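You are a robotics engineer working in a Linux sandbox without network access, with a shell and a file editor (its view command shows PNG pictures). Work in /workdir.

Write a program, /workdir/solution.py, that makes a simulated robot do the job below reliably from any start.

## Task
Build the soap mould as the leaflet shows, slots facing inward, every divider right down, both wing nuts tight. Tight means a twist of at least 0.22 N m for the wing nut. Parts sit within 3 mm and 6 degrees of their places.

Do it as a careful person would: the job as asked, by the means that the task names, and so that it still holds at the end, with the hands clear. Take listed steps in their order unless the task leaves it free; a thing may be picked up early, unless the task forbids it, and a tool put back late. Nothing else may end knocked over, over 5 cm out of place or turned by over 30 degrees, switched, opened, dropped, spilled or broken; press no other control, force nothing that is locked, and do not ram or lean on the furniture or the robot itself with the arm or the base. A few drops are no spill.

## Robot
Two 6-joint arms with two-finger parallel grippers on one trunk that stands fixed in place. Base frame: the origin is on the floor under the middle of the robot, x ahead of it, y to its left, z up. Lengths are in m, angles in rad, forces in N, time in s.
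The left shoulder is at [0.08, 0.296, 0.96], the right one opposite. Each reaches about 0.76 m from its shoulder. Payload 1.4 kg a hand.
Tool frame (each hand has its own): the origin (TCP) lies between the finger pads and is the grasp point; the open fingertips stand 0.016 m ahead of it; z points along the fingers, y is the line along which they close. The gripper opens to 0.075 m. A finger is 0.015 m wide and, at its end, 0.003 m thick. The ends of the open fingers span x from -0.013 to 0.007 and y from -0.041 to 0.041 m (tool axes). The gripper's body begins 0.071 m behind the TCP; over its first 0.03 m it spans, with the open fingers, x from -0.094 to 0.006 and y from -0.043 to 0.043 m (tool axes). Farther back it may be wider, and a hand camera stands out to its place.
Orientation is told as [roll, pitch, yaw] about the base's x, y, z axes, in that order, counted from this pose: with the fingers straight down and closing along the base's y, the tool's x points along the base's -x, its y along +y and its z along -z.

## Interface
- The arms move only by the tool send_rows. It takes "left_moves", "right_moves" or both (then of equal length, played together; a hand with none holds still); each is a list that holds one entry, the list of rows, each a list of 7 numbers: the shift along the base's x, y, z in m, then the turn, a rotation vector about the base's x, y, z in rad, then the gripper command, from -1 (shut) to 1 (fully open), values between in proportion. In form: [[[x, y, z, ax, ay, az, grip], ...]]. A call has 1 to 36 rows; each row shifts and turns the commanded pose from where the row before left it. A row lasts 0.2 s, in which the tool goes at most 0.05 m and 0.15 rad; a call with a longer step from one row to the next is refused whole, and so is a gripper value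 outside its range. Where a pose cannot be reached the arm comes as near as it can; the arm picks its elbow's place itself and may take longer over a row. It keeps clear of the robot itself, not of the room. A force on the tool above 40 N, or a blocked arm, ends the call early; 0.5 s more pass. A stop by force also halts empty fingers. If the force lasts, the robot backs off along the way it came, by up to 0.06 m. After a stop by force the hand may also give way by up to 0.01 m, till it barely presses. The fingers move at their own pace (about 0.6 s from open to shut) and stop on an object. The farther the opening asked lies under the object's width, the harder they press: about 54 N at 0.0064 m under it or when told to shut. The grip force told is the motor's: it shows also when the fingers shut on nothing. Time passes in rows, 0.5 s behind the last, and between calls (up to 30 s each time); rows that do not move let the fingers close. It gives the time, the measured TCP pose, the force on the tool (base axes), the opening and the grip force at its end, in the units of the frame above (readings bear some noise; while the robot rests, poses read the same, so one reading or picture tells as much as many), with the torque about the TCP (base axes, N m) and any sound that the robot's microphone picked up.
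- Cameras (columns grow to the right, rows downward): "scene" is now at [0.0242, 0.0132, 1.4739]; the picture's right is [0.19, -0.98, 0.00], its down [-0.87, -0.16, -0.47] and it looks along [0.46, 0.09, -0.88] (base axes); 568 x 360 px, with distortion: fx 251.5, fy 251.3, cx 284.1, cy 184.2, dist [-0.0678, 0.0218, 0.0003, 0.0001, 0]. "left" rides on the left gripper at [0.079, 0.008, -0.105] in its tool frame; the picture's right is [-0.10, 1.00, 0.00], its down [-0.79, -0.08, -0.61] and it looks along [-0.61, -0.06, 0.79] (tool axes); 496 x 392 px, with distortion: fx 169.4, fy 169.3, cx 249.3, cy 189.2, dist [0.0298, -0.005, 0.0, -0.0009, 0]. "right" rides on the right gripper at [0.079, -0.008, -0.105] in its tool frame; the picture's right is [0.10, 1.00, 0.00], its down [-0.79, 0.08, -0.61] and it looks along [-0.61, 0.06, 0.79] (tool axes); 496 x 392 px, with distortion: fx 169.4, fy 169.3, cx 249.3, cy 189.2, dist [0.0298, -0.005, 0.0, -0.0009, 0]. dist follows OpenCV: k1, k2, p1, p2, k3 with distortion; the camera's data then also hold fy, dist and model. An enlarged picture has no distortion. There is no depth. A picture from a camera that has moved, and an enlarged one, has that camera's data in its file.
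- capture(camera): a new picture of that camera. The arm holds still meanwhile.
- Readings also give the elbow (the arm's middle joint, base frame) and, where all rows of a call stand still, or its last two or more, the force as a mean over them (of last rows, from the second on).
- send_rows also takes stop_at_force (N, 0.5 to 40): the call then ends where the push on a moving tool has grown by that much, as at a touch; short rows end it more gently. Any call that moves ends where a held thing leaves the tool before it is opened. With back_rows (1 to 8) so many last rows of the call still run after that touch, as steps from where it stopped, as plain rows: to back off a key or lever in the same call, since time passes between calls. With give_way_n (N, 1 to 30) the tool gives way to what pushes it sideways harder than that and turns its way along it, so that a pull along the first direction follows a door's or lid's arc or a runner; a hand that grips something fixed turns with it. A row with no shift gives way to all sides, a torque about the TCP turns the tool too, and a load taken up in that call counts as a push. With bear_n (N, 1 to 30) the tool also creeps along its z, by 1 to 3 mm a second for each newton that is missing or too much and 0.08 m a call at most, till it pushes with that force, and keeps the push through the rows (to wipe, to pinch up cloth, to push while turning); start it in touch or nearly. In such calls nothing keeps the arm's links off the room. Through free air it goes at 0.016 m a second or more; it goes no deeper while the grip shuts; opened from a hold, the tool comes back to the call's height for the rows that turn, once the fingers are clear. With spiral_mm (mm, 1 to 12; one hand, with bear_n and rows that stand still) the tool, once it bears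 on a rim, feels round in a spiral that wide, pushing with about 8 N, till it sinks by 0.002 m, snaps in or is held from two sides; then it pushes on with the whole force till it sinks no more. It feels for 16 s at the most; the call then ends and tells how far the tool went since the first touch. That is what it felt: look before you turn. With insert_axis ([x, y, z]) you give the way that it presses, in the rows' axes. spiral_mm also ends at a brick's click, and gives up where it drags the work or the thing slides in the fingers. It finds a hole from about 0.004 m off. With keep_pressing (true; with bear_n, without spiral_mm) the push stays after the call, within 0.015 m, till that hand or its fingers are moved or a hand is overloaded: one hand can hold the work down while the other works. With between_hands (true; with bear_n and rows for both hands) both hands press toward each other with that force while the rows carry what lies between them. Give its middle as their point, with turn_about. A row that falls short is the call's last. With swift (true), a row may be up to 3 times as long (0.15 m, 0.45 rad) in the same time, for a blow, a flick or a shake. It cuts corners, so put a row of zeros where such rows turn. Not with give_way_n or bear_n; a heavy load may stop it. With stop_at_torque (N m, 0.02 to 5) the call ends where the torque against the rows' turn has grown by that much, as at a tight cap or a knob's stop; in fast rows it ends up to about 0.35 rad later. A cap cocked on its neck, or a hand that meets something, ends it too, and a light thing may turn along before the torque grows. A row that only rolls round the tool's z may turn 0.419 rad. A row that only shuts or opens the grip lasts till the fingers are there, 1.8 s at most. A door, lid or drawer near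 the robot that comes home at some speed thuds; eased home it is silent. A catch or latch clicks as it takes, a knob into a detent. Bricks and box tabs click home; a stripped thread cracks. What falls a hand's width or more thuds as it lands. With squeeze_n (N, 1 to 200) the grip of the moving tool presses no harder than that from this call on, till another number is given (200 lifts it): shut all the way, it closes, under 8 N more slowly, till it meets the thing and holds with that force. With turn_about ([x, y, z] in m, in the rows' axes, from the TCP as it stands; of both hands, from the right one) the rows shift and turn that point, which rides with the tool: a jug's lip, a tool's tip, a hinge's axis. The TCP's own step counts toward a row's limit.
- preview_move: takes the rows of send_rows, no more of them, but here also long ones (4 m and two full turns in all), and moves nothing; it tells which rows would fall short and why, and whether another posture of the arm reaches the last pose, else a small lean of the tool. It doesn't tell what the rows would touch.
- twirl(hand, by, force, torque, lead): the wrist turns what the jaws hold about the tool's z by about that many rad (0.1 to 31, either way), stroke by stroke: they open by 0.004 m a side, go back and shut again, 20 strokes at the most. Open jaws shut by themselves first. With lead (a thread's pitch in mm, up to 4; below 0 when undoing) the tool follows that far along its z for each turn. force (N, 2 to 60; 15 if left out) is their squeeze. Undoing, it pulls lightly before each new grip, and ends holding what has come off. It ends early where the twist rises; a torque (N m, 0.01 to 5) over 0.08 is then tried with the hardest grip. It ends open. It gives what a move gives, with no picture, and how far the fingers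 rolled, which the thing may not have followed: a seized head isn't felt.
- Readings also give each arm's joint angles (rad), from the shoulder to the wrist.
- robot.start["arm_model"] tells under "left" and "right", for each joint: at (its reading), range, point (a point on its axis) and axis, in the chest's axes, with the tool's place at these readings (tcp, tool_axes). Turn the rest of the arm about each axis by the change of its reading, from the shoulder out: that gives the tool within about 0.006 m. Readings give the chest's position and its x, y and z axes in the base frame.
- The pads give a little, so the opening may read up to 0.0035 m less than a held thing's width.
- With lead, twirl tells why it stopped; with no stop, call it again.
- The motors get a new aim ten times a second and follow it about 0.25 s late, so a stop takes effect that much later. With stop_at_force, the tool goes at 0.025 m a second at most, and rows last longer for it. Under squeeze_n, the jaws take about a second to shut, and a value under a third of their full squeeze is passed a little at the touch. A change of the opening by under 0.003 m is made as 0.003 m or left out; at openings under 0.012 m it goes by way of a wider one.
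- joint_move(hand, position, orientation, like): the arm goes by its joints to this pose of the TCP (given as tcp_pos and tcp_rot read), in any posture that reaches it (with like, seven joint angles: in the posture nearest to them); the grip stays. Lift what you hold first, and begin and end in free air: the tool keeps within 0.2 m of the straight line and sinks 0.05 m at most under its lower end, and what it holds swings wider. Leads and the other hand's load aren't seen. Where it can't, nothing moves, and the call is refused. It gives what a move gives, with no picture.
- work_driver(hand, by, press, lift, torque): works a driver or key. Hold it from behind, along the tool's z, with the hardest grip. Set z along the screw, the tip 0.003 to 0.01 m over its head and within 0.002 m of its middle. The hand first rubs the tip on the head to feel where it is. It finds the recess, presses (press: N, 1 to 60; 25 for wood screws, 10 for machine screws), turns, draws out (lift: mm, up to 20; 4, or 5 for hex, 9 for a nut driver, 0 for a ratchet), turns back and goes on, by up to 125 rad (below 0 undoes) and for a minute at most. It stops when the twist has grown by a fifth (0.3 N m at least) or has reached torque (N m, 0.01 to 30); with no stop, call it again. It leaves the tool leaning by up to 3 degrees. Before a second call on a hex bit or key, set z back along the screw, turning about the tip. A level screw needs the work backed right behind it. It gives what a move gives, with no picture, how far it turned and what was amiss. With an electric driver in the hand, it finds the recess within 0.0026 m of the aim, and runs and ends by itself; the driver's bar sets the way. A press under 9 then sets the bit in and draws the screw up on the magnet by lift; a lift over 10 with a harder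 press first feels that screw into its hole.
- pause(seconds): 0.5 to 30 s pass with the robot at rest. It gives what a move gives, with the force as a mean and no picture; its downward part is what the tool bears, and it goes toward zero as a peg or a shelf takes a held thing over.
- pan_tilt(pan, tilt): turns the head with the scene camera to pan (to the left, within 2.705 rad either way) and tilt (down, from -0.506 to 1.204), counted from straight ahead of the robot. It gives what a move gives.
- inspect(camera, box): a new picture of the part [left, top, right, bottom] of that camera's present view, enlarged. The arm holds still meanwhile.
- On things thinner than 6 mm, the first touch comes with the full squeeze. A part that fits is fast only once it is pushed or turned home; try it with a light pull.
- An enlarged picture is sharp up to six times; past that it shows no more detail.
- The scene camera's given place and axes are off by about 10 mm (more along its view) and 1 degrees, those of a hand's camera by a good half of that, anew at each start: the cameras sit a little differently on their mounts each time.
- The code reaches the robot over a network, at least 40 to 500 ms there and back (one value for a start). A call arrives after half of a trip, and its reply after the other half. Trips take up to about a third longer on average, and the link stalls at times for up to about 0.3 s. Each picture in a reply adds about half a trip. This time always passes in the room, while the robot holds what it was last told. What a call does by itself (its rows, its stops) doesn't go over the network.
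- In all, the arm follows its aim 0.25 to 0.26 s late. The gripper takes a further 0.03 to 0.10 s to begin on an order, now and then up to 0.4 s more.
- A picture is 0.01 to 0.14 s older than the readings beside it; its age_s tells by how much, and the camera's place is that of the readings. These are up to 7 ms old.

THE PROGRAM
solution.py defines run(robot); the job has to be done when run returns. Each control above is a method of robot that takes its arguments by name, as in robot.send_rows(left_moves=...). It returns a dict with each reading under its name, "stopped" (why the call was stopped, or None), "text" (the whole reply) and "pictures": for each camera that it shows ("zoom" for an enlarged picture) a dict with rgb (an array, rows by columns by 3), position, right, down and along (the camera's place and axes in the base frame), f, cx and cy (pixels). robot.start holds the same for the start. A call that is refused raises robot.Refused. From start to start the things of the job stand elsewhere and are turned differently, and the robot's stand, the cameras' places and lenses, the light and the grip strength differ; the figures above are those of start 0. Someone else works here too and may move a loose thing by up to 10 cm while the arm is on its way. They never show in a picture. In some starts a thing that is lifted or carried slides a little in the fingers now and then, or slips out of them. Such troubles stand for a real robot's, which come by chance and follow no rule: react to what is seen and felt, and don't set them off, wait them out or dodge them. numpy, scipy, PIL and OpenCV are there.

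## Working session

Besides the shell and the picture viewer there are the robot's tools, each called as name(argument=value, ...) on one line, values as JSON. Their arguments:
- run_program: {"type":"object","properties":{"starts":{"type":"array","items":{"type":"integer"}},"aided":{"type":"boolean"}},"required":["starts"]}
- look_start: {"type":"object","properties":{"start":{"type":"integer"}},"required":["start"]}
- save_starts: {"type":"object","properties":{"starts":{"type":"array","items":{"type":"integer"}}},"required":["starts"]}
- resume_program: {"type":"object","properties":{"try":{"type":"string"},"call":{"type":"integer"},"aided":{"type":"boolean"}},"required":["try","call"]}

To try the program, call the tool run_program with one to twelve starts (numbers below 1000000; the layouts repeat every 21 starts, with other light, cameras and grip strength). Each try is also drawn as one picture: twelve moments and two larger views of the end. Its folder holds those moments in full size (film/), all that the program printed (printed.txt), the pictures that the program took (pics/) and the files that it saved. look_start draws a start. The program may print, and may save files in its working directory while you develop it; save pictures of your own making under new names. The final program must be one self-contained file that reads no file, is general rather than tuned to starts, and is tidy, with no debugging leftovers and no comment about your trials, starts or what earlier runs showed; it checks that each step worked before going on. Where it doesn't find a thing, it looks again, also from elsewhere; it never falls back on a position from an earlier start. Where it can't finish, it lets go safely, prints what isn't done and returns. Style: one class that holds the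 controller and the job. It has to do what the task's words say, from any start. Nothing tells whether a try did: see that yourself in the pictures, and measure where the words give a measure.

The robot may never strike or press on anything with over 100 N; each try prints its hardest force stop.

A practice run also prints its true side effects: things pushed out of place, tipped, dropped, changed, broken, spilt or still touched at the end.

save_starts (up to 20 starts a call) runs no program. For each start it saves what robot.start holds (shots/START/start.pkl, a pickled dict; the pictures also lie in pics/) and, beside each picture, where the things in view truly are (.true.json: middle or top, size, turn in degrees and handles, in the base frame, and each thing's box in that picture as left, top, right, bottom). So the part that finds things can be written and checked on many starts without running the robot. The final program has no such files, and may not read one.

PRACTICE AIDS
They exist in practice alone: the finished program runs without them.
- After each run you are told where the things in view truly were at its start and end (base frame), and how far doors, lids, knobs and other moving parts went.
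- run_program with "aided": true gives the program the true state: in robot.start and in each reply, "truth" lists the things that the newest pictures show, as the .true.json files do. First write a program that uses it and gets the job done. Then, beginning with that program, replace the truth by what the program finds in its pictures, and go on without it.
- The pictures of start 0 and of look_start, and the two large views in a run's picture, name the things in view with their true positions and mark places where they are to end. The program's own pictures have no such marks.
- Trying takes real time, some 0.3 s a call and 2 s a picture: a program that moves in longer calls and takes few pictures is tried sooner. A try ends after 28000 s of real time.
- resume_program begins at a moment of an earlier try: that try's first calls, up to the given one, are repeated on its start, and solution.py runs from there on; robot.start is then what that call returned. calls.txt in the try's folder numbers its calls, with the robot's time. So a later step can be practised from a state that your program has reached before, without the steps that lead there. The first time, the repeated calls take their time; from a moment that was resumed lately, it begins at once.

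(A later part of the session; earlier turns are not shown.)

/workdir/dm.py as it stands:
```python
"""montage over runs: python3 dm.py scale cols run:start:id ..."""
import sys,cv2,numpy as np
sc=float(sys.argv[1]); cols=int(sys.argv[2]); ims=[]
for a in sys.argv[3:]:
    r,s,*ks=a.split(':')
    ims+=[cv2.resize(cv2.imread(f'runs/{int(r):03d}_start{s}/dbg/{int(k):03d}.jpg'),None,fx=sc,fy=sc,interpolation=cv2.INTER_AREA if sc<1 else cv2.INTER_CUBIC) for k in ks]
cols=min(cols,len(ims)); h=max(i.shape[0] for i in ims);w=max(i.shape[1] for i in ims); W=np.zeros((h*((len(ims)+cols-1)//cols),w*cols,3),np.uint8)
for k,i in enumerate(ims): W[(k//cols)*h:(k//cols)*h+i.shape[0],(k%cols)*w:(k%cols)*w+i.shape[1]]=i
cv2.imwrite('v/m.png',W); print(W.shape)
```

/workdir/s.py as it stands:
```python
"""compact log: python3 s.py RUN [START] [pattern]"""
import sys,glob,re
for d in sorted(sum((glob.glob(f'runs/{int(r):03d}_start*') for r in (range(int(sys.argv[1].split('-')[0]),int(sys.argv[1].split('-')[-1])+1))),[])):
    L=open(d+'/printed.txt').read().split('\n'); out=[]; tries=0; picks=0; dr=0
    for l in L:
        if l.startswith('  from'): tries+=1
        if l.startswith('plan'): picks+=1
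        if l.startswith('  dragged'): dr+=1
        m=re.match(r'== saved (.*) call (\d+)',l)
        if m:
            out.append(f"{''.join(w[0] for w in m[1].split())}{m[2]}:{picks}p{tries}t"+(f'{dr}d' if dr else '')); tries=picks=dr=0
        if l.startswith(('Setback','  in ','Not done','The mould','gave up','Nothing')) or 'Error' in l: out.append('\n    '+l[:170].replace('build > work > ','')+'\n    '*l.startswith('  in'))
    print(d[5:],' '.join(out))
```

run_program(starts=[1,2,3,5,6,7,8], aided=true)

```text
start 1: the program ran to its end; ended at 2597 s after 1161 calls; force stops 0; side effects: mould nut is still touched; picture: runs/035_start1/film.png
truly, at the start (base frame, m): mould base middle [0.51, -0.091, 0.784], turned -113.0 degrees; long mould side middle [0.313, 0.275, 0.764], turned -84.0 degrees; short mould end middle [0.439, 0.193, 0.76], turned 66.0 degrees; clamp bar middle [0.296, -0.113, 0.748], turned 33.0 degrees; long mould side middle [0.37, 0.213, 0.764], turned 84.0 degrees; short mould end middle [0.457, 0.092, 0.76], turned 173.0 degrees; clamp bar middle [0.496, 0.324, 0.748], turned -39.0 degrees; long divider middle [0.396, -0.409, 0.764], turned -120.0 degrees; cross divider middle [0.308, -0.357, 0.773], turned -120.0 degrees; cross divider middle [0.337, -0.374, 0.773], turned -120.0 degrees; cross divider middle [0.367, -0.391, 0.773], turned -120.0 degrees; wing nut middle [0.297, -0.27, 0.747], turned 98.0 degrees; wing nut middle [0.297, -0.505, 0.747], turned -168.0 degrees; divider block middle [0.352, -0.383, 0.747], turned -120.0 degrees
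truly, at the end (base frame, m): mould base middle [0.353, -0.033, 0.784], turned -91.0 degrees; long mould side middle [0.3, -0.032, 0.778], turned -91.0 degrees; short mould end middle [0.355, 0.059, 0.782], turned 179.0 degrees; clamp bar middle [0.35, -0.143, 0.804], turned -90.0 degrees; long mould side middle [0.406, -0.034, 0.778], turned 89.0 degrees; short mould end middle [0.351, -0.125, 0.782], turned -1.0 degrees; clamp bar middle [0.355, 0.077, 0.804], turned -91.0 degrees; long divider middle [0.353, -0.033, 0.78], turned -91.0 degrees; cross divider middle [0.353, -0.033, 0.789], turned 179.0 degrees; cross divider middle [0.352, -0.077, 0.789], turned 179.0 degrees; cross divider middle [0.354, 0.012, 0.789], turned 179.0 degrees; wing nut middle [0.358, 0.078, 0.838], turned -127.0 degrees; wing nut middle [0.35, -0.143, 0.822], turned 62.0 degrees; divider block middle [0.353, -0.384, 0.747], turned -118.0 degrees; leaflet middle [0.77, -0.018, 0.873], turned -96.0 degrees
 52.   6. -84.] None []
  LAG call 1136 left [ 18. -25.  34.] q [-30.  31.  14.  52.   6. -84.] None []
  LAG call 1137 left [ 18. -25.  34.] q [-30.  31.  14.  52.   6. -84.] None []
  from [-2.2 -2.1 23.3 -0.7  0.8 -0.1]
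  LAG call 1138 left [ 19. -27.  45.] q [-30.  32.  15.  49.   6. -84.] None []
#263 load l NUT z5.9 0.77/129 shift [0. 0. 0.] fix [0. 0. 0.] held [ 0.   0.  -0.1 -0.   0.3 -0. ]
  LAG call 1140 left [ 18. -25.  32.] q [-30.  31.  14.  52.   6. -84.] None []
  LAG call 1141 left [ 19. -25.  31.] q [-30.  31.  14.  52.   6. -84.] None []
  LAG call 1142 left [ 19. -25.  31.] q [-30.  31.  14.  53.   6. -84.] None []
#264 look l BASE z6.0 0.00/33 0.00/0 0.00/0 0.00/0 0.00/0 0.50/12 0.00/0 0.00/0 1.00/245 0.00/0 1.00/122 0.00/0 0.83/248 shift [0.  0.4 0. ] fix [ 0.2 -0.  -0.1] held [ 0. -0. -0.  0. -0. -0.]
  LAG call 1145 left [ 20. -26.  35.] q [-30.  31.  14.  52.   6. -84.] None []
  LAG call 1146 left [ 20. -25.  34.] q [-30.  31.  14.  52.   6. -84.] None []
  LAG call 1147 left [ 20. -25.  34.] q [-30.  31.  14.  52.   6. -84.] None []
  from [-2.  -1.7 23.3 -0.8  0.8 -0.1]
  LAG call 1148 left [ 19. -27.  43.] q [-29.  33.  13.  52.   5. -85.] None []
  LAG call 1149 left [ 21. -26.  45.] q [-30.  32.  15.  50.   6. -84.] None []
#265 load l NUT z5.9 0.79/129 shift [0. 0. 0.] fix [0. 0. 0.] held [ 0.1 -0.  -0.1 -0.   0.3  0.1]
  LAG call 1151 left [ 20. -25.  31.] q [-30.  31.  14.  53.   6. -84.] None []
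  LAG call 1152 left [ 20. -25.  31.] q [-30.  31.  14.  53.   6. -84.] None []
  LAG call 1153 left [ 20. -25.  30.] q [-30.  31.  14.  53.   6. -84.] None []
#266 look l BASE z5.9 0.00/35 1.00/2 0.00/0 0.00/0 0.00/0 0.50/14 0.00/0 0.00/0 1.00/250 0.00/0 1.00/125 0.00/0 0.83/251 shift [-0.4  0.4 -0.1] fix [ 0. -0. -0.] held [-0.  -0.  -0.   0.   0.  -0.1]
  LAG call 1156 left [ 21. -25.  33.] q [-30.  31.  14.  53.   6. -84.] None []
  LAG call 1157 left [ 21. -25.  34.] q [-30.  31.  14.  52.   6. -84.] None []
  LAG call 1158 left [ 22. -25.  34.] q [-30.  31.  14.  52.   6. -84.] None []
  from [-1.6 -1.6 22.9 -0.7  0.7 -0. ]
  LAG call 1159 left [ 20. -27.  43.] q [-29.  33.  14.  52.   6. -85.] None []
  LAG call 1160 left [ 22. -26.  44.] q [-30.  32.  15.  50.   6. -84.] None []
#267 load l NUT z5.9 0.78/122 shift [0. 0. 0.] fix [0. 0. 0.] held [-0.1  0.   0.2  0.   0.4  0. ]
Setback: the wing nut would not go on its stud.
  in build > work > fasten > start_nut call 1161 t 2595.7
== saved trouble call 1161 t 2595.7
gave up

start 2: the program ran to its end; ended at 1947 s after 987 calls; force stops 0; side effects: none; picture: runs/035_start2/film.png
truly, at the start (base frame, m): mould base middle [0.484, 0.043, 0.784], turned -67.0 degrees; long mould side middle [0.331, 0.45, 0.764], turned -87.0 degrees; short mould end middle [0.461, 0.245, 0.76], turned 172.0 degrees; clamp bar middle [0.296, 0.04, 0.748], turned -28.0 degrees; long mould side middle [0.375, 0.37, 0.764], turned 90.0 degrees; short mould end middle [0.531, 0.402, 0.76], turned 175.0 degrees; clamp bar middle [0.483, 0.304, 0.748], turned 89.0 degrees; long divider middle [0.531, -0.248, 0.764], turned -106.0 degrees; cross divider middle [0.433, -0.22, 0.773], turned -106.0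 degrees; cross divider middle [0.466, -0.229, 0.773], turned -106.0 degrees; cross divider middle [0.498, -0.238, 0.773], turned -106.0 degrees; wing nut middle [0.322, -0.099, 0.747], turned 31.0 degrees; wing nut middle [0.363, -0.262, 0.747], turned -178.0 degrees; divider block middle [0.482, -0.234, 0.747], turned -106.0 degrees
truly, at the end (base frame, m): mould base middle [0.343, 0.012, 0.784], turned -95.0 degrees; long mould side middle [0.396, 0.008, 0.778], turned 85.0 degrees; short mould end middle [0.351, 0.104, 0.782], turned 175.0 degrees; clamp bar middle [0.334, -0.098, 0.804], turned -94.0 degrees; long mould side middle [0.29, 0.017, 0.778], turned -95.0 degrees; short mould end middle [0.336, -0.08, 0.782], turned -5.0 degrees; clamp bar middle [0.353, 0.121, 0.804], turned 85.0 degrees; long divider middle [0.343, 0.012, 0.78], turned -95.0 degrees; cross divider middle [0.34, -0.032, 0.789], turned 175.0 degrees; cross divider middle [0.344, 0.012, 0.789], turned 175.0 degrees; cross divider middle [0.347, 0.057, 0.789], turned 176.0 degrees; wing nut middle [0.353, 0.122, 0.822], turned 3.0 degrees; wing nut middle [0.334, -0.097, 0.822], turned -106.0 degrees; divider block middle [0.48, -0.233, 0.747], turned -106.0 degrees
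3.9 0.00/13 1.00/9 0.00/0 0.00/0 0.00/0 1.00/17 0.00/0 0.00/0 0.98/129 0.00/0 0.79/97 0.57/127 0.00/0 shift [-0.3 -0.4 -0. ] fix [-0.1  0.   0. ]
  nut 7.18 92 width 0.0137
#218 look l NUT z3.9 0.00/17 1.00/10 0.00/0 0.00/0 0.00/0 1.00/17 0.00/0 0.00/0 0.98/128 0.00/0 0.78/100 0.57/128 0.00/0 shift [ 0.1 -0.1 -0.1] fix [-0.   0.   0.1]
  nut 6.58 92 width 0.0137
#219 look l NUT z3.9 0.00/19 1.00/12 0.00/0 0.00/0 0.00/0 1.00/15 0.00/0 0.00/0 0.98/129 0.00/0 0.78/95 0.52/118 0.00/0 shift [0.2 0.  0.1] fix [-0.2 -0.1  0. ]
  nut 6.81 91 width 0.0137
#220 look l NUT z3.9 0.00/19 1.00/12 0.00/0 0.00/0 0.00/0 1.00/18 0.00/0 0.00/0 0.98/135 0.00/0 0.76/97 0.67/124 0.00/0 shift [0.1 0.3 0. ] fix [ 0.3 -0.1  0. ]
  nut 6.47 91 width 0.0137
#221 look l NUT z3.9 0.00/30 1.00/12 0.00/0 0.00/0 0.00/0 1.00/16 0.00/0 0.00/0 0.98/128 0.00/0 0.79/96 0.61/120 0.00/0 shift [ 0.7 -0.5  0.1] fix [-0.1 -0.  -0. ]
  nut 5.83 91 width 0.0137
#222 look l NUT z3.9 0.00/28 1.00/12 0.00/0 0.00/0 0.00/0 1.00/13 0.00/0 0.00/0 0.96/131 0.00/0 0.78/99 0.69/126 0.00/0 shift [-1.   0.1 -0.2] fix [-0.1 -0.  -0. ]
  nut 5.35 92 width 0.0137
#223 look l NUT z3.9 0.00/25 1.00/11 0.00/0 0.00/0 0.00/0 1.00/15 0.00/0 0.00/0 0.95/129 0.00/0 0.78/100 0.59/118 0.00/0 shift [0.9 0.2 0.1] fix [ 0.  0. -0.]
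  nut 4.36 92 width 0.0137
#224 look l NUT z3.9 0.00/32 1.00/12 0.00/0 0.00/0 0.00/0 1.00/14 0.00/0 0.00/0 0.98/129 0.00/0 0.79/98 0.64/124 0.00/0 shift [-0.7 -0.4  0. ] fix [-0.4 -0.  -0. ]
  nut 3.67 92 width 0.0137
#225 look l NUT z3.9 0.00/34 1.00/12 0.00/0 0.00/0 0.00/0 1.00/13 0.00/0 0.00/0 0.95/130 0.00/0 0.80/103 0.62/119 0.00/0 shift [ 0.1  0.4 -0.1] fix [-0.3 -0.  -0. ]
  nut 3.13 92 width 0.0137
  twist 73 0.083 friction 0.08 lag 1.7
  twist 65 0.1 friction 0.08 lag 2.2
  twist 57 0.17 friction 0.08 lag 2.3
  twist 49 0.22 friction 0.08 lag 2.4
  twist 41 0.25 friction 0.08 lag 2.6
#226 look l BASE z1.6 0.99/189 0.93/75 0.86/133 0.97/140 0.90/137 0.89/170 0.96/105 0.88/55 0.75/92 0.90/58 0.85/75 0.38/21 0.00/0 0.48/49 shift [-3.7  0.2 -0.6] fix [ 0.4 -0.2 -0.3] held [-1.3  1.  -0.1 -0.4  0.   0.3]
  twist 33 0.217 friction 0.08 lag 2.0
  twist 25 0.213 friction 0.08 lag 1.8
  twist 17 0.393 friction 0.08 lag 2.7
#227 look l BASE z1.6 0.98/264 1.00/75 0.89/132 0.94/140 0.86/138 0.94/147 0.89/155 0.95/146 0.75/113 0.98/126 1.00/62 0.33/19 0.97/148 0.18/39 shift [ 1.9 -0.3 -1.4] fix [-0.  -0.  -0.1] held [ 0.7 -0.3  0.  -0.   0.  -0.1]
== saved wing nut call 986 t 1944.5
The mould is built.

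start 3: the program ran to its end; ended at 1259 s after 800 calls; force stops 0; side effects: mould bar is still touched; picture: runs/035_start3/film.png
truly, at the start (base frame, m): mould base middle [0.559, 0.067, 0.784], turned 100.0 degrees; long mould side middle [0.349, 0.492, 0.764], turned 87.0 degrees; short mould end middle [0.513, 0.309, 0.76], turned -157.0 degrees; clamp bar middle [0.367, 0.098, 0.748], turned -18.0 degrees; long mould side middle [0.405, 0.33, 0.764], turned -83.0 degrees; short mould end middle [0.624, 0.283, 0.76], turned -60.0 degrees; clamp bar middle [0.559, 0.426, 0.748], turned -13.0 degrees; long divider middle [0.578, -0.242, 0.764], turned -64.0 degrees; cross divider middle [0.486, -0.286, 0.773], turned -64.0 degrees; cross divider middle [0.517, -0.272, 0.773], turned -64.0 degrees; cross divider middle [0.547, -0.257, 0.773], turned -64.0 degrees; wing nut middle [0.415, -0.088, 0.747], turned -81.0 degrees; wing nut middle [0.335, -0.309, 0.747], turned -109.0 degrees; divider block middle [0.532, -0.264, 0.747], turned -64.0 degrees
truly, at the end (base frame, m): mould base middle [0.361, -0.022, 0.784], turned 89.0 degrees; long mould side middle [0.308, -0.021, 0.778], turned -91.0 degrees; short mould end middle [0.364, 0.07, 0.782], turned 179.0 degrees; clamp bar middle [0.363, 0.088, 0.804], turned 89.0 degrees; long mould side middle [0.415, -0.023, 0.778], turned 89.0 degrees; short mould end middle [0.36, -0.114, 0.782], turned -1.0 degrees; clamp bar middle [0.37, -0.129, 0.853], turned -90.0 degrees; long divider middle [0.362, -0.022, 0.78], turned 89.0 degrees; cross divider middle [0.361, -0.066, 0.789], turned -1.0 degrees; cross divider middle [0.361, -0.022, 0.789], turned -1.0 degrees; cross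 divider middle [0.363, 0.023, 0.789], turned -1.0 degrees; wing nut middle [0.379, -0.405, 0.75], turned 147.0 degrees; wing nut middle [0.335, -0.309, 0.747], turned -109.0 degrees; divider block middle [0.529, -0.266, 0.747], turned -62.0 degrees
1168.1
  scores [165.84 117.02  -1.95]
#189 examine l BAR z3.1 0.97/253 shift [ 7.6  0.3 -0.2] fix [-0.3 -0.2  0.1]
  scores [158.15 109.61]
#190 examine l BAR z3.8 0.95/249 shift [ 0.1 -0.   0.1] fix [ 0.1 -0.2  0. ]
plan clamp bar [5.9 9. ] left slop (0, 0) tip [ 4.53 -0.   25.38] tilt [20, 20] to [ 364.19 -121.08  796.  ] -179
#191 look l BAR z2.1 0.89/185 shift [ 0.8 -0.1  0.1] fix [-0.7 -0.2  0. ]
#192 look l BAR z2.2 0.98/194 shift [-0.2  1.8  0.1] fix [ 0.4 -0.2  0. ]
  approach miss [ 5.2  5.7  4.4 -1.1  0.4  0.4] [-1.5 -0.5 -0.2]
Setback: the jaws did not get round the clamp bar.
  in build > work > fit_in > fetch > pick > approach call 749 t 1188.8
== saved trouble call 749 t 1188.8
located base [0.39] [361.26 -11.32 740.  ] -89
located divider block [0.55] [ 534. -250.  740.] -61
located clamp bar [0.61 0.5  0.57] [536. 450. 740.] -101
located wing nut [0.52 0.36 0.44] [ 354.56 -304.46  747.57] -118
located wing nut [0.45 0.38 0.29] [ 388.17 -388.35  747.57] -1
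  scores [849.24]
#193 examine r BASE z1.6 1.00/196 0.95/116 0.92/154 0.93/122 0.88/116 0.98/226 1.00/138 0.99/195 0.91/135 0.95/127 shift [-0.4  0.5  0.1] fix [-1.1 -0.1 -0.2]
  scores [853.95]
#194 examine r BASE z1.8 0.99/199 0.93/113 0.91/152 0.92/124 0.90/117 0.98/224 0.98/135 0.99/198 0.91/136 0.93/123 shift [0.  0.1 0. ] fix [-0.  -0.  -0.1]
== saved stock call 782 t 1229.0
  scores [166.32 110.39  12.06]
#195 examine l BAR z3.0 0.97/253 shift [ 7.9 -2.  -0.4] fix [-0.2 -0.2  0. ]
  scores [162.36 113.96]
#196 examine l BAR z3.7 0.96/253 shift [ 0.1 -0.   0.1] fix [ 0.1 -0.2  0. ]
plan clamp bar [5.85 8.92] left slop (0, 0) tip [ 4.53 -0.   25.38] tilt [20, 20] to [ 363.9  -120.75  796.  ] -178
#197 look l BAR z2.1 0.94/190 shift [0.6 0.6 0.1] fix [-0.6 -0.2  0. ]
#198 look l BAR z2.3 0.98/195 shift [-0.7  0.6  0.2] fix [ 1.3 -0.2 -0. ]
  approach miss [ 3.8  3.8  2.6 -0.6  0.5  0.3] [-9.6 -1.6  1.3]
  width 0.0168 0.018000000000000002
#199 load l BAR z2.2 0.98/140 shift [0. 0. 0.] fix [0. 0. 0.] held [-1.2  0.2  0.2  0.2  0.3  0.3]
#200 load l BAR z2.2 0.86/122 shift [0. 0. 0.] fix [0. 0. 0.] held [ 0.2 -0.   0.2 -0.1 -0.1  0.1]
#201 look l BASE z1.5 1.00/51 0.95/78 0.92/121 0.90/117 0.91/146 0.98/165 0.95/113 0.96/69 1.00/55 1.00/71 0.94/128 shift [-2.5 -1.9 -0.1] fix [-0.4  0.  -0.1] held [ 0.  -0.  -0.1 -0.   0.   0. ]
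Setback: there is no place to watch the clamp bar from.
  in build > work > fit_in > insert > watch call 800 t 1258.9
== saved trouble call 800 t 1258.9
gave up

start 5: the program ran to its end; ended at 803 s after 460 calls; force stops 0; side effects: mould end is still touched; picture: runs/035_start5/film.png
truly, at the start (base frame, m): mould base middle [0.494, -0.119, 0.784], turned 94.0 degrees; long mould side middle [0.315, 0.237, 0.764], turned 81.0 degrees; short mould end middle [0.503, 0.114, 0.76], turned -91.0 degrees; clamp bar middle [0.329, -0.003, 0.748], turned 149.0 degrees; long mould side middle [0.401, 0.253, 0.764], turned -109.0 degrees; short mould end middle [0.632, 0.16, 0.76], turned -51.0 degrees; clamp bar middle [0.588, 0.327, 0.748], turned -25.0 degrees; long divider middle [0.531, -0.419, 0.764], turned -104.0 degrees; cross divider middle [0.432, -0.395, 0.773], turned -104.0 degrees; cross divider middle [0.465, -0.403, 0.773], turned -104.0 degrees; cross divider middle [0.498, -0.411, 0.773], turned -104.0 degrees; wing nut middle [0.318, -0.158, 0.747], turned -92.0 degrees; wing nut middle [0.314, -0.296, 0.747], turned 149.0 degrees; divider block middle [0.482, -0.407, 0.747], turned -104.0 degrees; leaflet middle [0.76, -0.191, 0.873], turned -81.0 degrees
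truly, at the end (base frame, m): mould base middle [0.354, -0.065, 0.784], turned 90.0 degrees; long mould side middle [0.301, -0.065, 0.778], turned -90.0 degrees; short mould end middle [0.355, 0.027, 0.782], turned 180.0 degrees; clamp bar middle [0.365, -0.48, 0.748], turned 30.0 degrees; long mould side middle [0.408, -0.066, 0.778], turned 90.0 degrees; short mould end middle [0.355, -0.157, 0.847], turned 0.0 degrees; clamp bar middle [0.588, 0.327, 0.748], turned -25.0 degrees; long divider middle [0.531, -0.419, 0.764], turned -104.0 degrees; cross divider middle [0.432, -0.395, 0.773], turned -104.0 degrees; cross divider middle [0.465, -0.403, 0.773], turned -104.0 degrees; cross divider middle [0.498, -0.411, 0.773], turned -104.0 degrees; wing nut middle [0.398, 0.448, 0.75], turned 91.0 degrees; wing nut middle [0.314, -0.296, 0.747], turned 149.0 degrees; divider block middle [0.482, -0.407, 0.747], turned -104.0 degrees; leaflet middle [0.76, -0.191, 0.873], turned -81.0 degrees
.3]
  width 0.0091 0.01
#90 load l END z3.1 0.90/111 shift [0. 0. 0.] fix [0. 0. 0.] held [ 1.3  0.1 -0.2  0.8  0.7  0.1]
#91 load l END z3.2 0.82/103 shift [0. 0. 0.] fix [0. 0. 0.] held [ 0.1 -0.2 -0.2 -0.6 -0.1 -0.1]
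#92 look l BASE z1.5 0.90/408 1.00/273 0.93/174 0.92/165 0.98/107 shift [ 2.2 -2.1  0.2] fix [-3.1  0.1 -0.1] held [-0.3 -0.1 -0.  -0.1 -0.  -0.1]
Setback: there is no place to watch the short end from.
  in build > work > fit_in > insert > watch call 407 t 721.0
== saved trouble call 407 t 721.0
#93 load l END z3.2 1.00/121 shift [0. 0. 0.] fix [0. 0. 0.] held [ 0.2  0.1  0.3  0.1 -0.   0.2]
  put [ 0.2 -0.6 -3.6 -0.3 -0.3 -0.1] [0.9 0.9 4.1]
#94 look l END z3.2 0.97/240 shift [-0.8 -0.3 -0.3] fix [ 2.9 -0.6  0. ]
located base [0.47] [347.54 -65.86 740.  ] 90
located divider block [0.41] [ 473.69 -407.47  740.  ] -103
located clamp bar [0.95 0.51 0.82] [ 358. -482.  740.] 120
located clamp bar [0.61 0.5  0.58] [582. 334. 740.] -120
located short end [0.64 0.31 0.31] [386. 154. 740.] 1
located wing nut [0.49 0.39 0.37] [ 300.46 -303.9   747.57] 145
located wing nut [0.45 0.43 0.4 ] [382.35 451.81 747.57] 91
  scores [540.37]
#95 examine r BASE z1.7 0.97/288 0.99/362 0.97/159 0.81/154 shift [-1.3  1.9  0.3] fix [-1.   0.1  0. ]
  scores [534.19]
#96 examine r BASE z1.8 0.98/285 0.99/365 0.97/159 0.86/151 shift [ 0.1  0.  -0. ] fix [0.1 0.  0. ]
== saved stock call 445 t 778.0
  scores [135.46 114.62  -1.32  -1.32  -9.67  -9.67]
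#97 examine l END z2.7 1.00/221 shift [ 1.7 -4.3 -1.1] fix [ 1.4 -0.4 -0. ]
  scores [136.79 136.77 115.5  115.48]
#98 examine l END z3.4 1.00/222 shift [0.2 0.  0. ] fix [ 0.4 -0.1 -0. ]
plan short end [6.71 8.71] left slop (0, 0) tip [-24.53   0.    40.38] tilt [20, 20] to [ 346.19 -155.97  762.  ] 0
#99 look l END z3.0 0.97/238 shift [ 1.7 -0.4  0.3] fix [ 2.6 -0.5  0. ]
#100 look l END z3.3 0.96/230 shift [-0.2 -0.2  0. ] fix [ 0.8 -0.2  0. ]
  approach miss [1.1 0.5 0.1 0.1 0.1 0.2] [-0.4 -0.1  0.1]
  width 0.0091 0.01
#101 load l END z3.2 1.00/119 shift [0. 0. 0.] fix [0. 0. 0.] held [ 0.5 -0.3  0.1 -0.2 -0.3 -0.2]
#102 load l END z3.2 0.78/95 shift [0. 0. 0.] fix [0. 0. 0.] held [ 0.3  0.1 -0.4  0.2  0.  -0. ]
#103 look l BASE z1.5 0.88/413 1.00/290 0.93/174 0.87/162 1.00/97 shift [ 1.2 -0.7 -0.4] fix [-2.1  0.1 -0.1] held [-0.2 -0.1 -0.  -0.  -0.  -0.1]
Setback: there is no place to watch the short end from.
  in build > work > fit_in > insert > watch call 460 t 802.1
== saved trouble call 460 t 802.1
gave up

start 6: the program ran to its end; ended at 713 s after 449 calls; force stops 0; side effects: mould side is still touched; picture: runs/035_start6/film.png
truly, at the start (base frame, m): mould base middle [0.606, 0.121, 0.784], turned 99.0 degrees; long mould side middle [0.416, 0.419, 0.764], turned -94.0 degrees; short mould end middle [0.565, 0.3, 0.76], turned -9.0 degrees; clamp bar middle [0.414, 0.039, 0.748], turned -117.0 degrees; long mould side middle [0.583, 0.376, 0.764], turned -178.0 degrees; short mould end middle [0.405, 0.158, 0.76], turned 69.0 degrees; clamp bar middle [0.559, 0.481, 0.748], turned -93.0 degrees; long divider middle [0.576, -0.235, 0.764], turned -70.0 degrees; cross divider middle [0.48, -0.27, 0.773], turned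 -70.0 degrees; cross divider middle [0.512, -0.258, 0.773], turned -70.0 degrees; cross divider middle [0.544, -0.247, 0.773], turned -70.0 degrees; wing nut middle [0.465, -0.058, 0.747], turned 33.0 degrees; wing nut middle [0.411, -0.196, 0.747], turned -159.0 degrees; divider block middle [0.528, -0.252, 0.747], turned -70.0 degrees
truly, at the end (base frame, m): mould base middle [0.405, -0.005, 0.784], turned 85.0 degrees; long mould side middle [0.456, -0.01, 0.79], turned 85.0 degrees; short mould end middle [0.565, 0.3, 0.76], turned -9.0 degrees; clamp bar middle [0.381, -0.347, 0.748], turned 178.0 degrees; long mould side middle [0.583, 0.376, 0.764], turned -178.0 degrees; short mould end middle [0.369, 0.288, 0.76], turned 88.0 degrees; clamp bar middle [0.559, 0.481, 0.748], turned -93.0 degrees; long divider middle [0.576, -0.235, 0.764], turned -70.0 degrees; cross divider middle [0.48, -0.27, 0.773], turned -70.0 degrees; cross divider middle [0.512, -0.258, 0.773], turned -70.0 degrees; cross divider middle [0.544, -0.247, 0.773], turned -70.0 degrees; wing nut middle [0.411, -0.196, 0.747], turned -159.0 degrees; divider block middle [0.528, -0.252, 0.747], turned -70.0 degrees; leaflet middle [0.868, 0.095, 0.873], turned -85.0 degrees
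.1 -0.1]
  scores [448.4]
#70 examine l BASE z2.0 1.00/804 shift [ 0. -0. -0.] fix [ 0. -0. -0.]
== saved stock call 397 t 622.3
base [411.29  24.51] 88.57232261706712 left 0.02480735419662399
#71 look r BASE z1.7 0.99/757 shift [-1.7  3.1  0.3] fix [ 1.1  0.1 -0.5]
#72 look r BASE z1.8 0.98/774 shift [ 0.6 -0.6 -0.1] fix [ 0.4  0.1 -0.1]
  approach miss [-0.3  0.6  1.1 -0.1 -0.2 -0.1] [-0.4  0.4  0.1]
  dragged right [  1.45 -24.55   0.  ] [  0.28 -17.75  -0.  ] [3.8 6.1 1.4]
#73 look r BASE z1.6 0.98/824 shift [10.9  1.4 -6.5] fix [ 0.  -0.  -0.1]
  spin 0.12186817009953134 -6.330295520460507
base [421.12  10.64] 82.50125488505408 left 0.02726126214169397
#74 look l BASE z1.9 0.95/478 shift [ 1.8 -2.3 -0.5] fix [ 0.2 -0.1 -0.3]
#75 look l BASE z2.1 0.94/499 shift [0.9 1.3 0.3] fix [-0.6  0.1  0. ]
  approach miss [-0.7 -0.3 -0.6 -0.2  0.1 -0. ] [ 1.2 -1.  -0.4]
  dragged left [-25.48  -9.69   0.  ] [-25.71  -2.81   0.  ] [4.1 2.2 0.6]
#76 look l BASE z1.8 0.89/527 shift [-0.1  2.6 -0.4] fix [-0.2 -0.  -0.2]
  spin 5.184723781679086 4.800120057497913
base [407.88   8.6 ] 87.10421579794307 left 0.011638348334366562
== saved base call 427 t 676.6
  scores [199.81 119.08  20.81  11.4  -39.   -50.3 ]
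#77 examine l SIDE z2.1 0.96/302 shift [-0.7  2.2 -0.7] fix [-0.8 -0.3 -0. ]
  scores [202.14 202.14 116.81 116.79]
#78 examine l SIDE z2.4 0.96/304 shift [-0.4 -0.3  0. ] fix [ 0.4 -0.1 -0.1]
plan long side [0.93] left slop (0, 0) tip [56.79 -0.   45.93] tilt [10, 10] to [460.81   5.93 754.  ] 87
#79 look l SIDE z1.9 0.97/175 shift [ 2.9 -0.  -0.1] fix [-1.8 -0.3  0. ]
#80 look l SIDE z1.9 1.00/212 shift [ 0.1 -0.7 -0.1] fix [ 1.4 -0.1 -0.1]
  approach miss [ 0.5  0.7 -1.  -0.1  0.4 -0.1] [ 3.8  1.7 -0.6]
  width 0.0114 0.012
#81 load l SIDE z1.8 0.86/182 shift [0. 0. 0.] fix [0. 0. 0.] held [ 1.6  0.1 -3.9  0.3 -3.6 -0.2]
#82 load l SIDE z1.9 0.85/178 shift [0. 0. 0.] fix [0. 0. 0.] held [-0.3  0.3 -0.3 -0.1  0.1 -0. ]
#83 look l BASE z1.5 0.67/449 0.81/171 shift [-0.9 -5.6 -0.3] fix [-0.6 -0.  -0. ] held [-0.   0.1 -0.   0.  -0.  -0. ]
  watch 13 379 379 [ 0.23 -0.17  0.93]
#84 side r SIDE z2.1 0.89/858 0.87/430 shift [0. 0. 0.] fix [0. 0. 0.]
   change [-2.6 -0.6  0.5 -0.3 -0.6 -0. ]
#85 look l BASE z6.0 0.46/310 0.86/214 shift [1.1 0.  0.4] fix [-0.7  0.2 -0.1] held [ 3.1  0.4 -0.1  0.2  0.2 -0.1]
Setback: the base is no longer in its place.
  in build > work > fit_in > insert > feel_in > sight_seat call 449 t 712.5
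== saved trouble call 449 t 712.5
gave up

start 7: the program ran to its end; ended at 609 s after 398 calls; force stops 0; side effects: mould side is still touched; picture: runs/035_start7/film.png
truly, at the start (base frame, m): mould base middle [0.531, -0.055, 0.784], turned -100.0 degrees; long mould side middle [0.323, 0.32, 0.764], turned 102.0 degrees; short mould end middle [0.477, 0.233, 0.76], turned 35.0 degrees; clamp bar middle [0.358, -0.087, 0.748], turned 19.0 degrees; long mould side middle [0.557, 0.165, 0.764], turned 1.0 degrees; short mould end middle [0.327, 0.076, 0.76], turned 48.0 degrees; clamp bar middle [0.6, 0.273, 0.748], turned 174.0 degrees; long divider middle [0.572, -0.316, 0.764], turned -74.0 degrees; cross divider middle [0.474, -0.344, 0.773], turned -74.0 degrees; cross divider middle [0.507, -0.335, 0.773], turned -74.0 degrees; cross divider middle [0.539, -0.325, 0.773], turned -74.0 degrees; wing nut middle [0.366, -0.386, 0.747], turned 176.0 degrees; wing nut middle [0.371, -0.504, 0.747], turned -147.0 degrees; divider block middle [0.523, -0.33, 0.747], turned -74.0 degrees
truly, at the end (base frame, m): mould base middle [0.357, -0.021, 0.784], turned -92.0 degrees; long mould side middle [0.406, -0.022, 0.789], turned 88.0 degrees; short mould end middle [0.477, 0.233, 0.76], turned 35.0 degrees; clamp bar middle [0.389, -0.301, 0.748], turned -150.0 degrees; long mould side middle [0.557, 0.165, 0.764], turned 1.0 degrees; short mould end middle [0.39, 0.327, 0.76], turned 90.0 degrees; clamp bar middle [0.6, 0.273, 0.748], turned 174.0 degrees; long divider middle [0.572, -0.316, 0.764], turned -74.0 degrees; cross divider middle [0.474, -0.344, 0.773], turned -74.0 degrees; cross divider middle [0.507, -0.335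, 0.773], turned -74.0 degrees; cross divider middle [0.539, -0.325, 0.773], turned -74.0 degrees; wing nut middle [0.366, -0.386, 0.747], turned 176.0 degrees; wing nut middle [0.371, -0.504, 0.747], turned -147.0 degrees; divider block middle [0.523, -0.33, 0.747], turned -74.0 degrees; leaflet middle [0.836, -0.016, 0.873], turned -87.0 degrees
 -0.2]
Setback: the base is no longer in its place.
  in build > work > fit_in > insert > feel_in > sight_seat call 332 t 513.6
== saved trouble call 332 t 513.6
#65 load l SIDE z1.8 0.57/112 shift [0. 0. 0.] fix [0. 0. 0.] held [ 1.4 -0.5  2.   0.6  0.7 -0.1]
  put [ 1.5 -2.5  0.2 -0.4 -0.2  0.2] [1.3 1.2 4.8]
#66 look l SIDE z1.9 0.91/181 shift [-0.9 -0.3 -0. ] fix [-1.  -0.1 -0. ]
located base [0.49] [354. -18. 740.] -92
located divider block [0.39] [ 522.77 -331.09  740.  ] -73
located long side [0.62 0.25 0.25] [554. 174. 740.] 1
located long side [0.51 0.32 0.3 ] [416. 448. 740.] 120
located clamp bar [0.82 0.61 0.7 ] [ 388. -302.  740.] -60
located clamp bar [0.58 0.47 0.45] [596. 278. 740.] -94
located short end [0.72 0.39 0.39] [388. 332. 740.] -87
located short end [0.66 0.35 0.33] [472. 238. 740.] 37
located wing nut [0.61 0.42 0.4 ] [ 360.99 -397.6   747.57] 174
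located wing nut [0.53 0.32 0.5 ] [ 372.08 -514.75  747.57] -155
  scores [497.87]
#67 examine r BASE z1.7 1.00/848 shift [ 0.9 -2.2  0.5] fix [-1.6 -0.1  0. ]
  scores [494.34]
#68 examine r BASE z1.9 1.00/854 shift [ 0.  0. -0.] fix [-0. -0. -0.]
== saved stock call 375 t 575.7
  scores [248.47 145.95  13.38  -6.53 -43.63 -44.61]
#69 examine l SIDE z2.0 1.00/455 shift [ 3.5  1.3 -0.3] fix [ 1.4 -0.4 -0.6]
  scores [262.39 262.04 152.21 151.74]
#70 examine l SIDE z2.3 1.00/457 shift [ 0.1 -0.   0.1] fix [ 0.  -0.2 -0.2]
plan long side [0.89] left slop (0, 0) tip [56.79 -0.   45.93] tilt [10, 10] to [407.97 -21.39 754.  ] 89
#71 look l SIDE z1.8 0.94/196 shift [1.5 1.8 0.2] fix [ 1.  -0.3 -0.2]
#72 look l SIDE z1.8 0.93/202 shift [ 0.1  0.  -0.1] fix [ 0.7 -0.3 -0.2]
  approach miss [-0.1  1.  -0.8 -0.2 -0.1 -0. ] [-1.1 -0.9  0.7]
  width 0.0114 0.012
#73 load l SIDE z1.7 0.53/98 shift [0. 0. 0.] fix [0. 0. 0.] held [-0.9  0.4  1.2  0.3  0.6 -0.1]
#74 load l SIDE z1.7 0.78/156 shift [0. 0. 0.] fix [0. 0. 0.] held [-0.3  0.7 -0.8  0.3 -0.2 -0.2]
#75 look l BASE z1.5 0.79/521 0.74/148 shift [-0.2 -1.3 -0.3] fix [-0.3 -0.1  0.2] held [ 0.   0.1  0.   0.1 -0.  -0. ]
  watch 10 191 191 [ 0.14 -0.14  1.08]
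#76 side r SIDE z2.3 0.99/943 0.52/351 shift [0. 0. 0.] fix [0. 0. 0.]
   change [-0.5  0.5  0.6 -0.6 -0.1  0. ]
#77 look l BASE z6.0 0.43/386 0.88/224 shift [2.4 1.8 0. ] fix [ 0.1 -0.   0.1] held [ 0.6 -0.7 -0.2  0.4  0.1 -0.1]
Setback: the base is no longer in its place.
  in build > work > fit_in > insert > feel_in > sight_seat call 398 t 609.1
== saved trouble call 398 t 609.1
gave up

start 8: the program ran to its end; ended at 1578 s after 885 calls; force stops 0; side effects: mould nut is still touched; picture: runs/035_start8/film.png
truly, at the start (base frame, m): mould base middle [0.466, 0.127, 0.784], turned 90.0 degrees; long mould side middle [0.327, 0.284, 0.764], turned -106.0 degrees; short mould end middle [0.657, 0.478, 0.76], turned -177.0 degrees; clamp bar middle [0.303, 0.009, 0.748], turned 176.0 degrees; long mould side middle [0.41, 0.407, 0.764], turned 86.0 degrees; short mould end middle [0.512, 0.337, 0.76], turned -178.0 degrees; clamp bar middle [0.649, 0.369, 0.748], turned -16.0 degrees; long divider middle [0.604, -0.189, 0.764], turned -123.0 degrees; cross divider middle [0.518, -0.134, 0.773], turned -123.0 degrees; cross divider middle [0.546, -0.152, 0.773], turned -123.0 degrees; cross divider middle [0.575, -0.171, 0.773], turned -123.0 degrees; wing nut middle [0.398, -0.089, 0.747], turned 40.0 degrees; wing nut middle [0.42, -0.218, 0.747], turned 72.0 degrees
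truly, at the end (base frame, m): mould base middle [0.358, 0.011, 0.784], turned 87.0 degrees; long mould side middle [0.411, 0.009, 0.778], turned 87.0 degrees; short mould end middle [0.354, -0.081, 0.782], turned -3.0 degrees; clamp bar middle [0.353, -0.099, 0.804], turned 88.0 degrees; long mould side middle [0.305, 0.013, 0.778], turned -92.0 degrees; short mould end middle [0.363, 0.103, 0.782], turned 178.0 degrees; clamp bar middle [0.363, 0.12, 0.804], turned 88.0 degrees; long divider middle [0.358, 0.011, 0.78], turned -93.0 degrees; cross divider middle [0.359, 0.011, 0.789], turned 178.0 degrees; cross divider middle [0.356, -0.033, 0.789], turned 178.0 degrees; cross divider middle [0.361, 0.056, 0.789], turned 178.0 degrees; wing nut middle [0.353, -0.099, 0.822], turned -113.0 degrees; wing nut middle [0.361, 0.131, 0.859], turned -121.0 degrees; divider block middle [0.559, -0.161, 0.747], turned -122.0 degrees
 q [-25.  27.  20.  45.   6. -83.] None []
  LAG call 863 left [ 14. -16.  35.] q [-25.  27.  20.  45.   6. -83.] None []
  LAG call 864 left [ 14. -17.  35.] q [-25.  27.  20.  45.   6. -83.] None []
#216 look l BASE z5.9 0.00/46 0.00/0 0.00/0 0.00/0 0.00/0 1.00/23 0.00/0 0.00/0 1.00/247 0.92/122 0.00/0 0.00/0 0.78/239 shift [ 0.1 -0.1  0. ] fix [ 0.1 -0.  -0. ] held [-0.   0.  -0.   0.1 -0.   0. ]
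  LAG call 867 left [ 15. -17.  38.] q [-25.  27.  21.  44.   6. -83.] None []
  LAG call 868 left [ 14. -16.  38.] q [-25.  27.  21.  44.   6. -83.] None []
  LAG call 869 left [ 14. -17.  38.] q [-25.  27.  21.  44.   6. -83.] None []
  from [-3.  -4.8 25.6 -1.1  0.9 -0. ]
  LAG call 870 left [ 11. -18.  46.] q [-24.  29.  20.  43.   5. -83.] None []
  LAG call 871 left [ 14. -17.  47.] q [-25.  28.  22.  42.   6. -83.] None []
#217 load l NUT z6.0 0.67/122 shift [0. 0. 0.] fix [0. 0. 0.] held [-0.1  0.1  0.2 -0.4  0.2 -0.7]
  LAG call 873 left [ 13. -17.  35.] q [-25.  27.  20.  45.   6. -84.] None []
  LAG call 874 left [ 14. -17.  35.] q [-25.  27.  20.  45.   6. -84.] None []
  LAG call 875 left [ 15. -17.  35.] q [-25.  27.  20.  45.   6. -84.] None []
#218 look l BASE z5.9 0.00/45 0.00/0 0.00/0 0.00/0 0.00/0 1.00/22 0.00/0 0.00/0 1.00/241 0.90/120 0.00/0 0.00/0 0.82/254 shift [-0.2 -0.3 -0.1] fix [-0.1  0.   0.1] held [ 0.   0.1 -0.   0.1 -0.  -0.1]
  LAG call 878 left [ 16. -17.  38.] q [-25.  27.  21.  45.   6. -84.] None []
  LAG call 879 left [ 15. -17.  38.] q [-25.  27.  21.  44.   6. -84.] None []
  LAG call 880 left [ 15. -18.  38.] q [-25.  27.  21.  45.   6. -84.] None []
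  from [-3.7 -5.5 25.3 -1.5  1.  -0.1]
  LAG call 881 left [ 14. -19.  46.] q [-24.  29.  20.  44.   5. -84.] None []
  LAG call 882 left [ 16. -19.  47.] q [-25.  28.  22.  42.   6. -84.] None []
#219 load l NUT z6.0 0.72/125 shift [0. 0. 0.] fix [0. 0. 0.] held [0.  0.  0.  0.2 0.1 0. ]
Setback: the wing nut would not go on its stud.
  in build > work > fasten > start_nut call 883 t 1574.6
== saved trouble call 883 t 1574.6
Setback: there is no place for the wing nut.
  in build > work > recover > free_hands > lay_down call 885 t 1578.4
== saved trouble call 885 t 1578.4
Setback: there is no place for the wing nut.
  in build > work > recover > free_hands > lay_down call 885 t 1578.4
== saved trouble call 885 t 1578.4
Setback: there is no place for the wing nut.
  in build > work > recover > free_hands > lay_down call 885 t 1578.4
== saved trouble call 885 t 1578.4
gave up
```

```bash
cd /workdir && python3 s.py 35 | cut -c1-200; python3 dm.py 0.8 3 35:7:75:76:77 35:6:83:84:85
```

```text
035_start1 s68:0p0t 
    Setback: the clamp bar is no longer in its place. 
      in bring_base > set_aside > fetch > pick > approach call 95 t 180.7
     t95:2p0t s128:0p0t b238:2p0t5d ls270:1p1t ls312:1p2t se345:1p1t se377:1p1t ld409:1p1t cd437:1p1t cd465:1p1t cd494:1p1t cb524:1p1t cb557:1p1t 
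    Setback: the wing nut would not go on its stud. 
      in fasten > start_nut call 679 t 1391.7
     t679:2p9t s721:0p0t 
    Setback: the wing nut slipped out of the jaws. 
      in fasten > start_nut > set_aside > fetch > pick > slide > glide > send call 734 t 1496.8
     t734:1p0t s767:0p0t wn1030:4p4t 
    Setback: the wing nut would not go on its stud. 
      in fasten > start_nut call 1161 t 2595.7
     t1161:2p9t 
    gave up
035_start2 s68:0p0t b183:2p0t5d ls217:1p1t ls326:1p9t se365:1p2t se425:2p2t ld461:1p1t cd489:1p1t cd517:1p1t cd547:1p1t cb575:1p1t cb616:1p2t wn801:2p2t wn986:2p1t 
    The mould is built.
035_start3 s69:0p0t b200:2p0t6d 
    Setback: the long side would not go in. 
      in fit_in > insert call 292 t 470.2
     t292:1p9t s334:0p0t b334:0p0t ls367:1p1t ls403:1p1t se438:1p1t se527:1p7t ld561:1p1t cd591:1p1t cd630:1p2t cd657:1p1t cb692:1p1t 
    Setback: the jaws did not get round the clamp bar. 
      in fit_in > fetch > pick > approach call 704 t 1128.2
     t704:1p0t s737:0p0t 
    Setback: the jaws did not get round the clamp bar. 
      in fit_in > fetch > pick > approach call 749 t 1188.8
     t749:1p0t s782:0p0t 
    Setback: there is no place to watch the clamp bar from. 
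      in fit_in > insert > watch call 800 t 1258.9
     t800:1p0t 
    gave up
035_start5 s68:0p0t 
    Setback: the clamp bar is no longer in its place. 
      in bring_base > set_aside > fetch > pick > approach call 74 t 122.3
     t74:1p0t s107:0p0t b237:3p0t5d ls272:1p1t 
    Setback: the long side slipped out of the jaws. 
      in fit_in > fetch > pick > slide > glide > send call 284 t 509.9
     t284:1p0t s317:0p0t ls357:1p2t se391:1p1t 
    Setback: there is no place to watch the short end from. 
      in fit_in > insert > watch call 407 t 721.0
     t407:1p0t s445:0p0t 
    Setback: there is no place to watch the short end from. 
      in fit_in > insert > watch call 460 t 802.1
     t460:1p0t 
    gave up
035_start6 s69:0p0t 
    Setback: the wing nut slipped out of the jaws. 
      in bring_base > set_aside > fetch > pick > slide > glide > send call 144 t 223.8
     t144:4p0t s177:0p0t b273:0p0t7d 
    Setback: the base is no longer in its place. 
      in fit_in > insert > line_up > sight_seat call 288 t 452.2
     t288:1p0t s331:0p0t 
    Setback: the base is no longer in its place. 
      in fit_in > insert > feel_in > sight_seat call 355 t 557.1
     t355:1p0t s397:0p0t b427:0p0t2d 
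    Setback: the base is no longer in its place. 
      in fit_in > insert > feel_in > sight_seat call 449 t 712.5
     t449:1p0t 
    gave up
035_start7 s68:0p0t b176:2p0t5d 
    Setback: the base is no longer in its place. 
      in fit_in > insert > feel_in > sight_seat call 198 t 308.1
     t198:1p0t s241:0p0t b241:0p0t 
    Setback: the base is no longer in its place. 
      in fit_in > insert > feel_in > sight_seat call 265 t 411.9
     t265:1p0t s307:0p0t 
    Setback: the base is no longer in its place. 
      in fit_in > insert > feel_in > sight_seat call 332 t 513.6
     t332:1p0t s375:0p0t 
    Setback: the base is no longer in its place. 
      in fit_in > insert > feel_in > sight_seat call 398 t 609.1
     t398:1p0t 
    gave up
035_start8 s68:0p0t b222:4p0t5d ls258:1p2t ls289:1p1t se323:1p1t se376:2p1t ld420:1p3t cd447:1p1t cd476:1p1t cd506:1p1t cb534:1p1t cb567:1p1t wn735:1p1t 
    Setback: the wing nut would not go on its stud. 
      in fasten > start_nut call 883 t 1574.6
     t883:3p9t 
    Setback: there is no place for the wing nut. 
      in recover > free_hands > lay_down call 885 t 1578.4
     t885:0p0t 
    Setback: there is no place for the wing nut. 
      in recover > free_hands > lay_down call 885 t 1578.4
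     t885:0p0t 
    Setback: there is no place for the wing nut. 
      in recover > free_hands > lay_down call 885 t 1578.4
     t885:0p0t 
    gave up
(620, 1191, 3)
```

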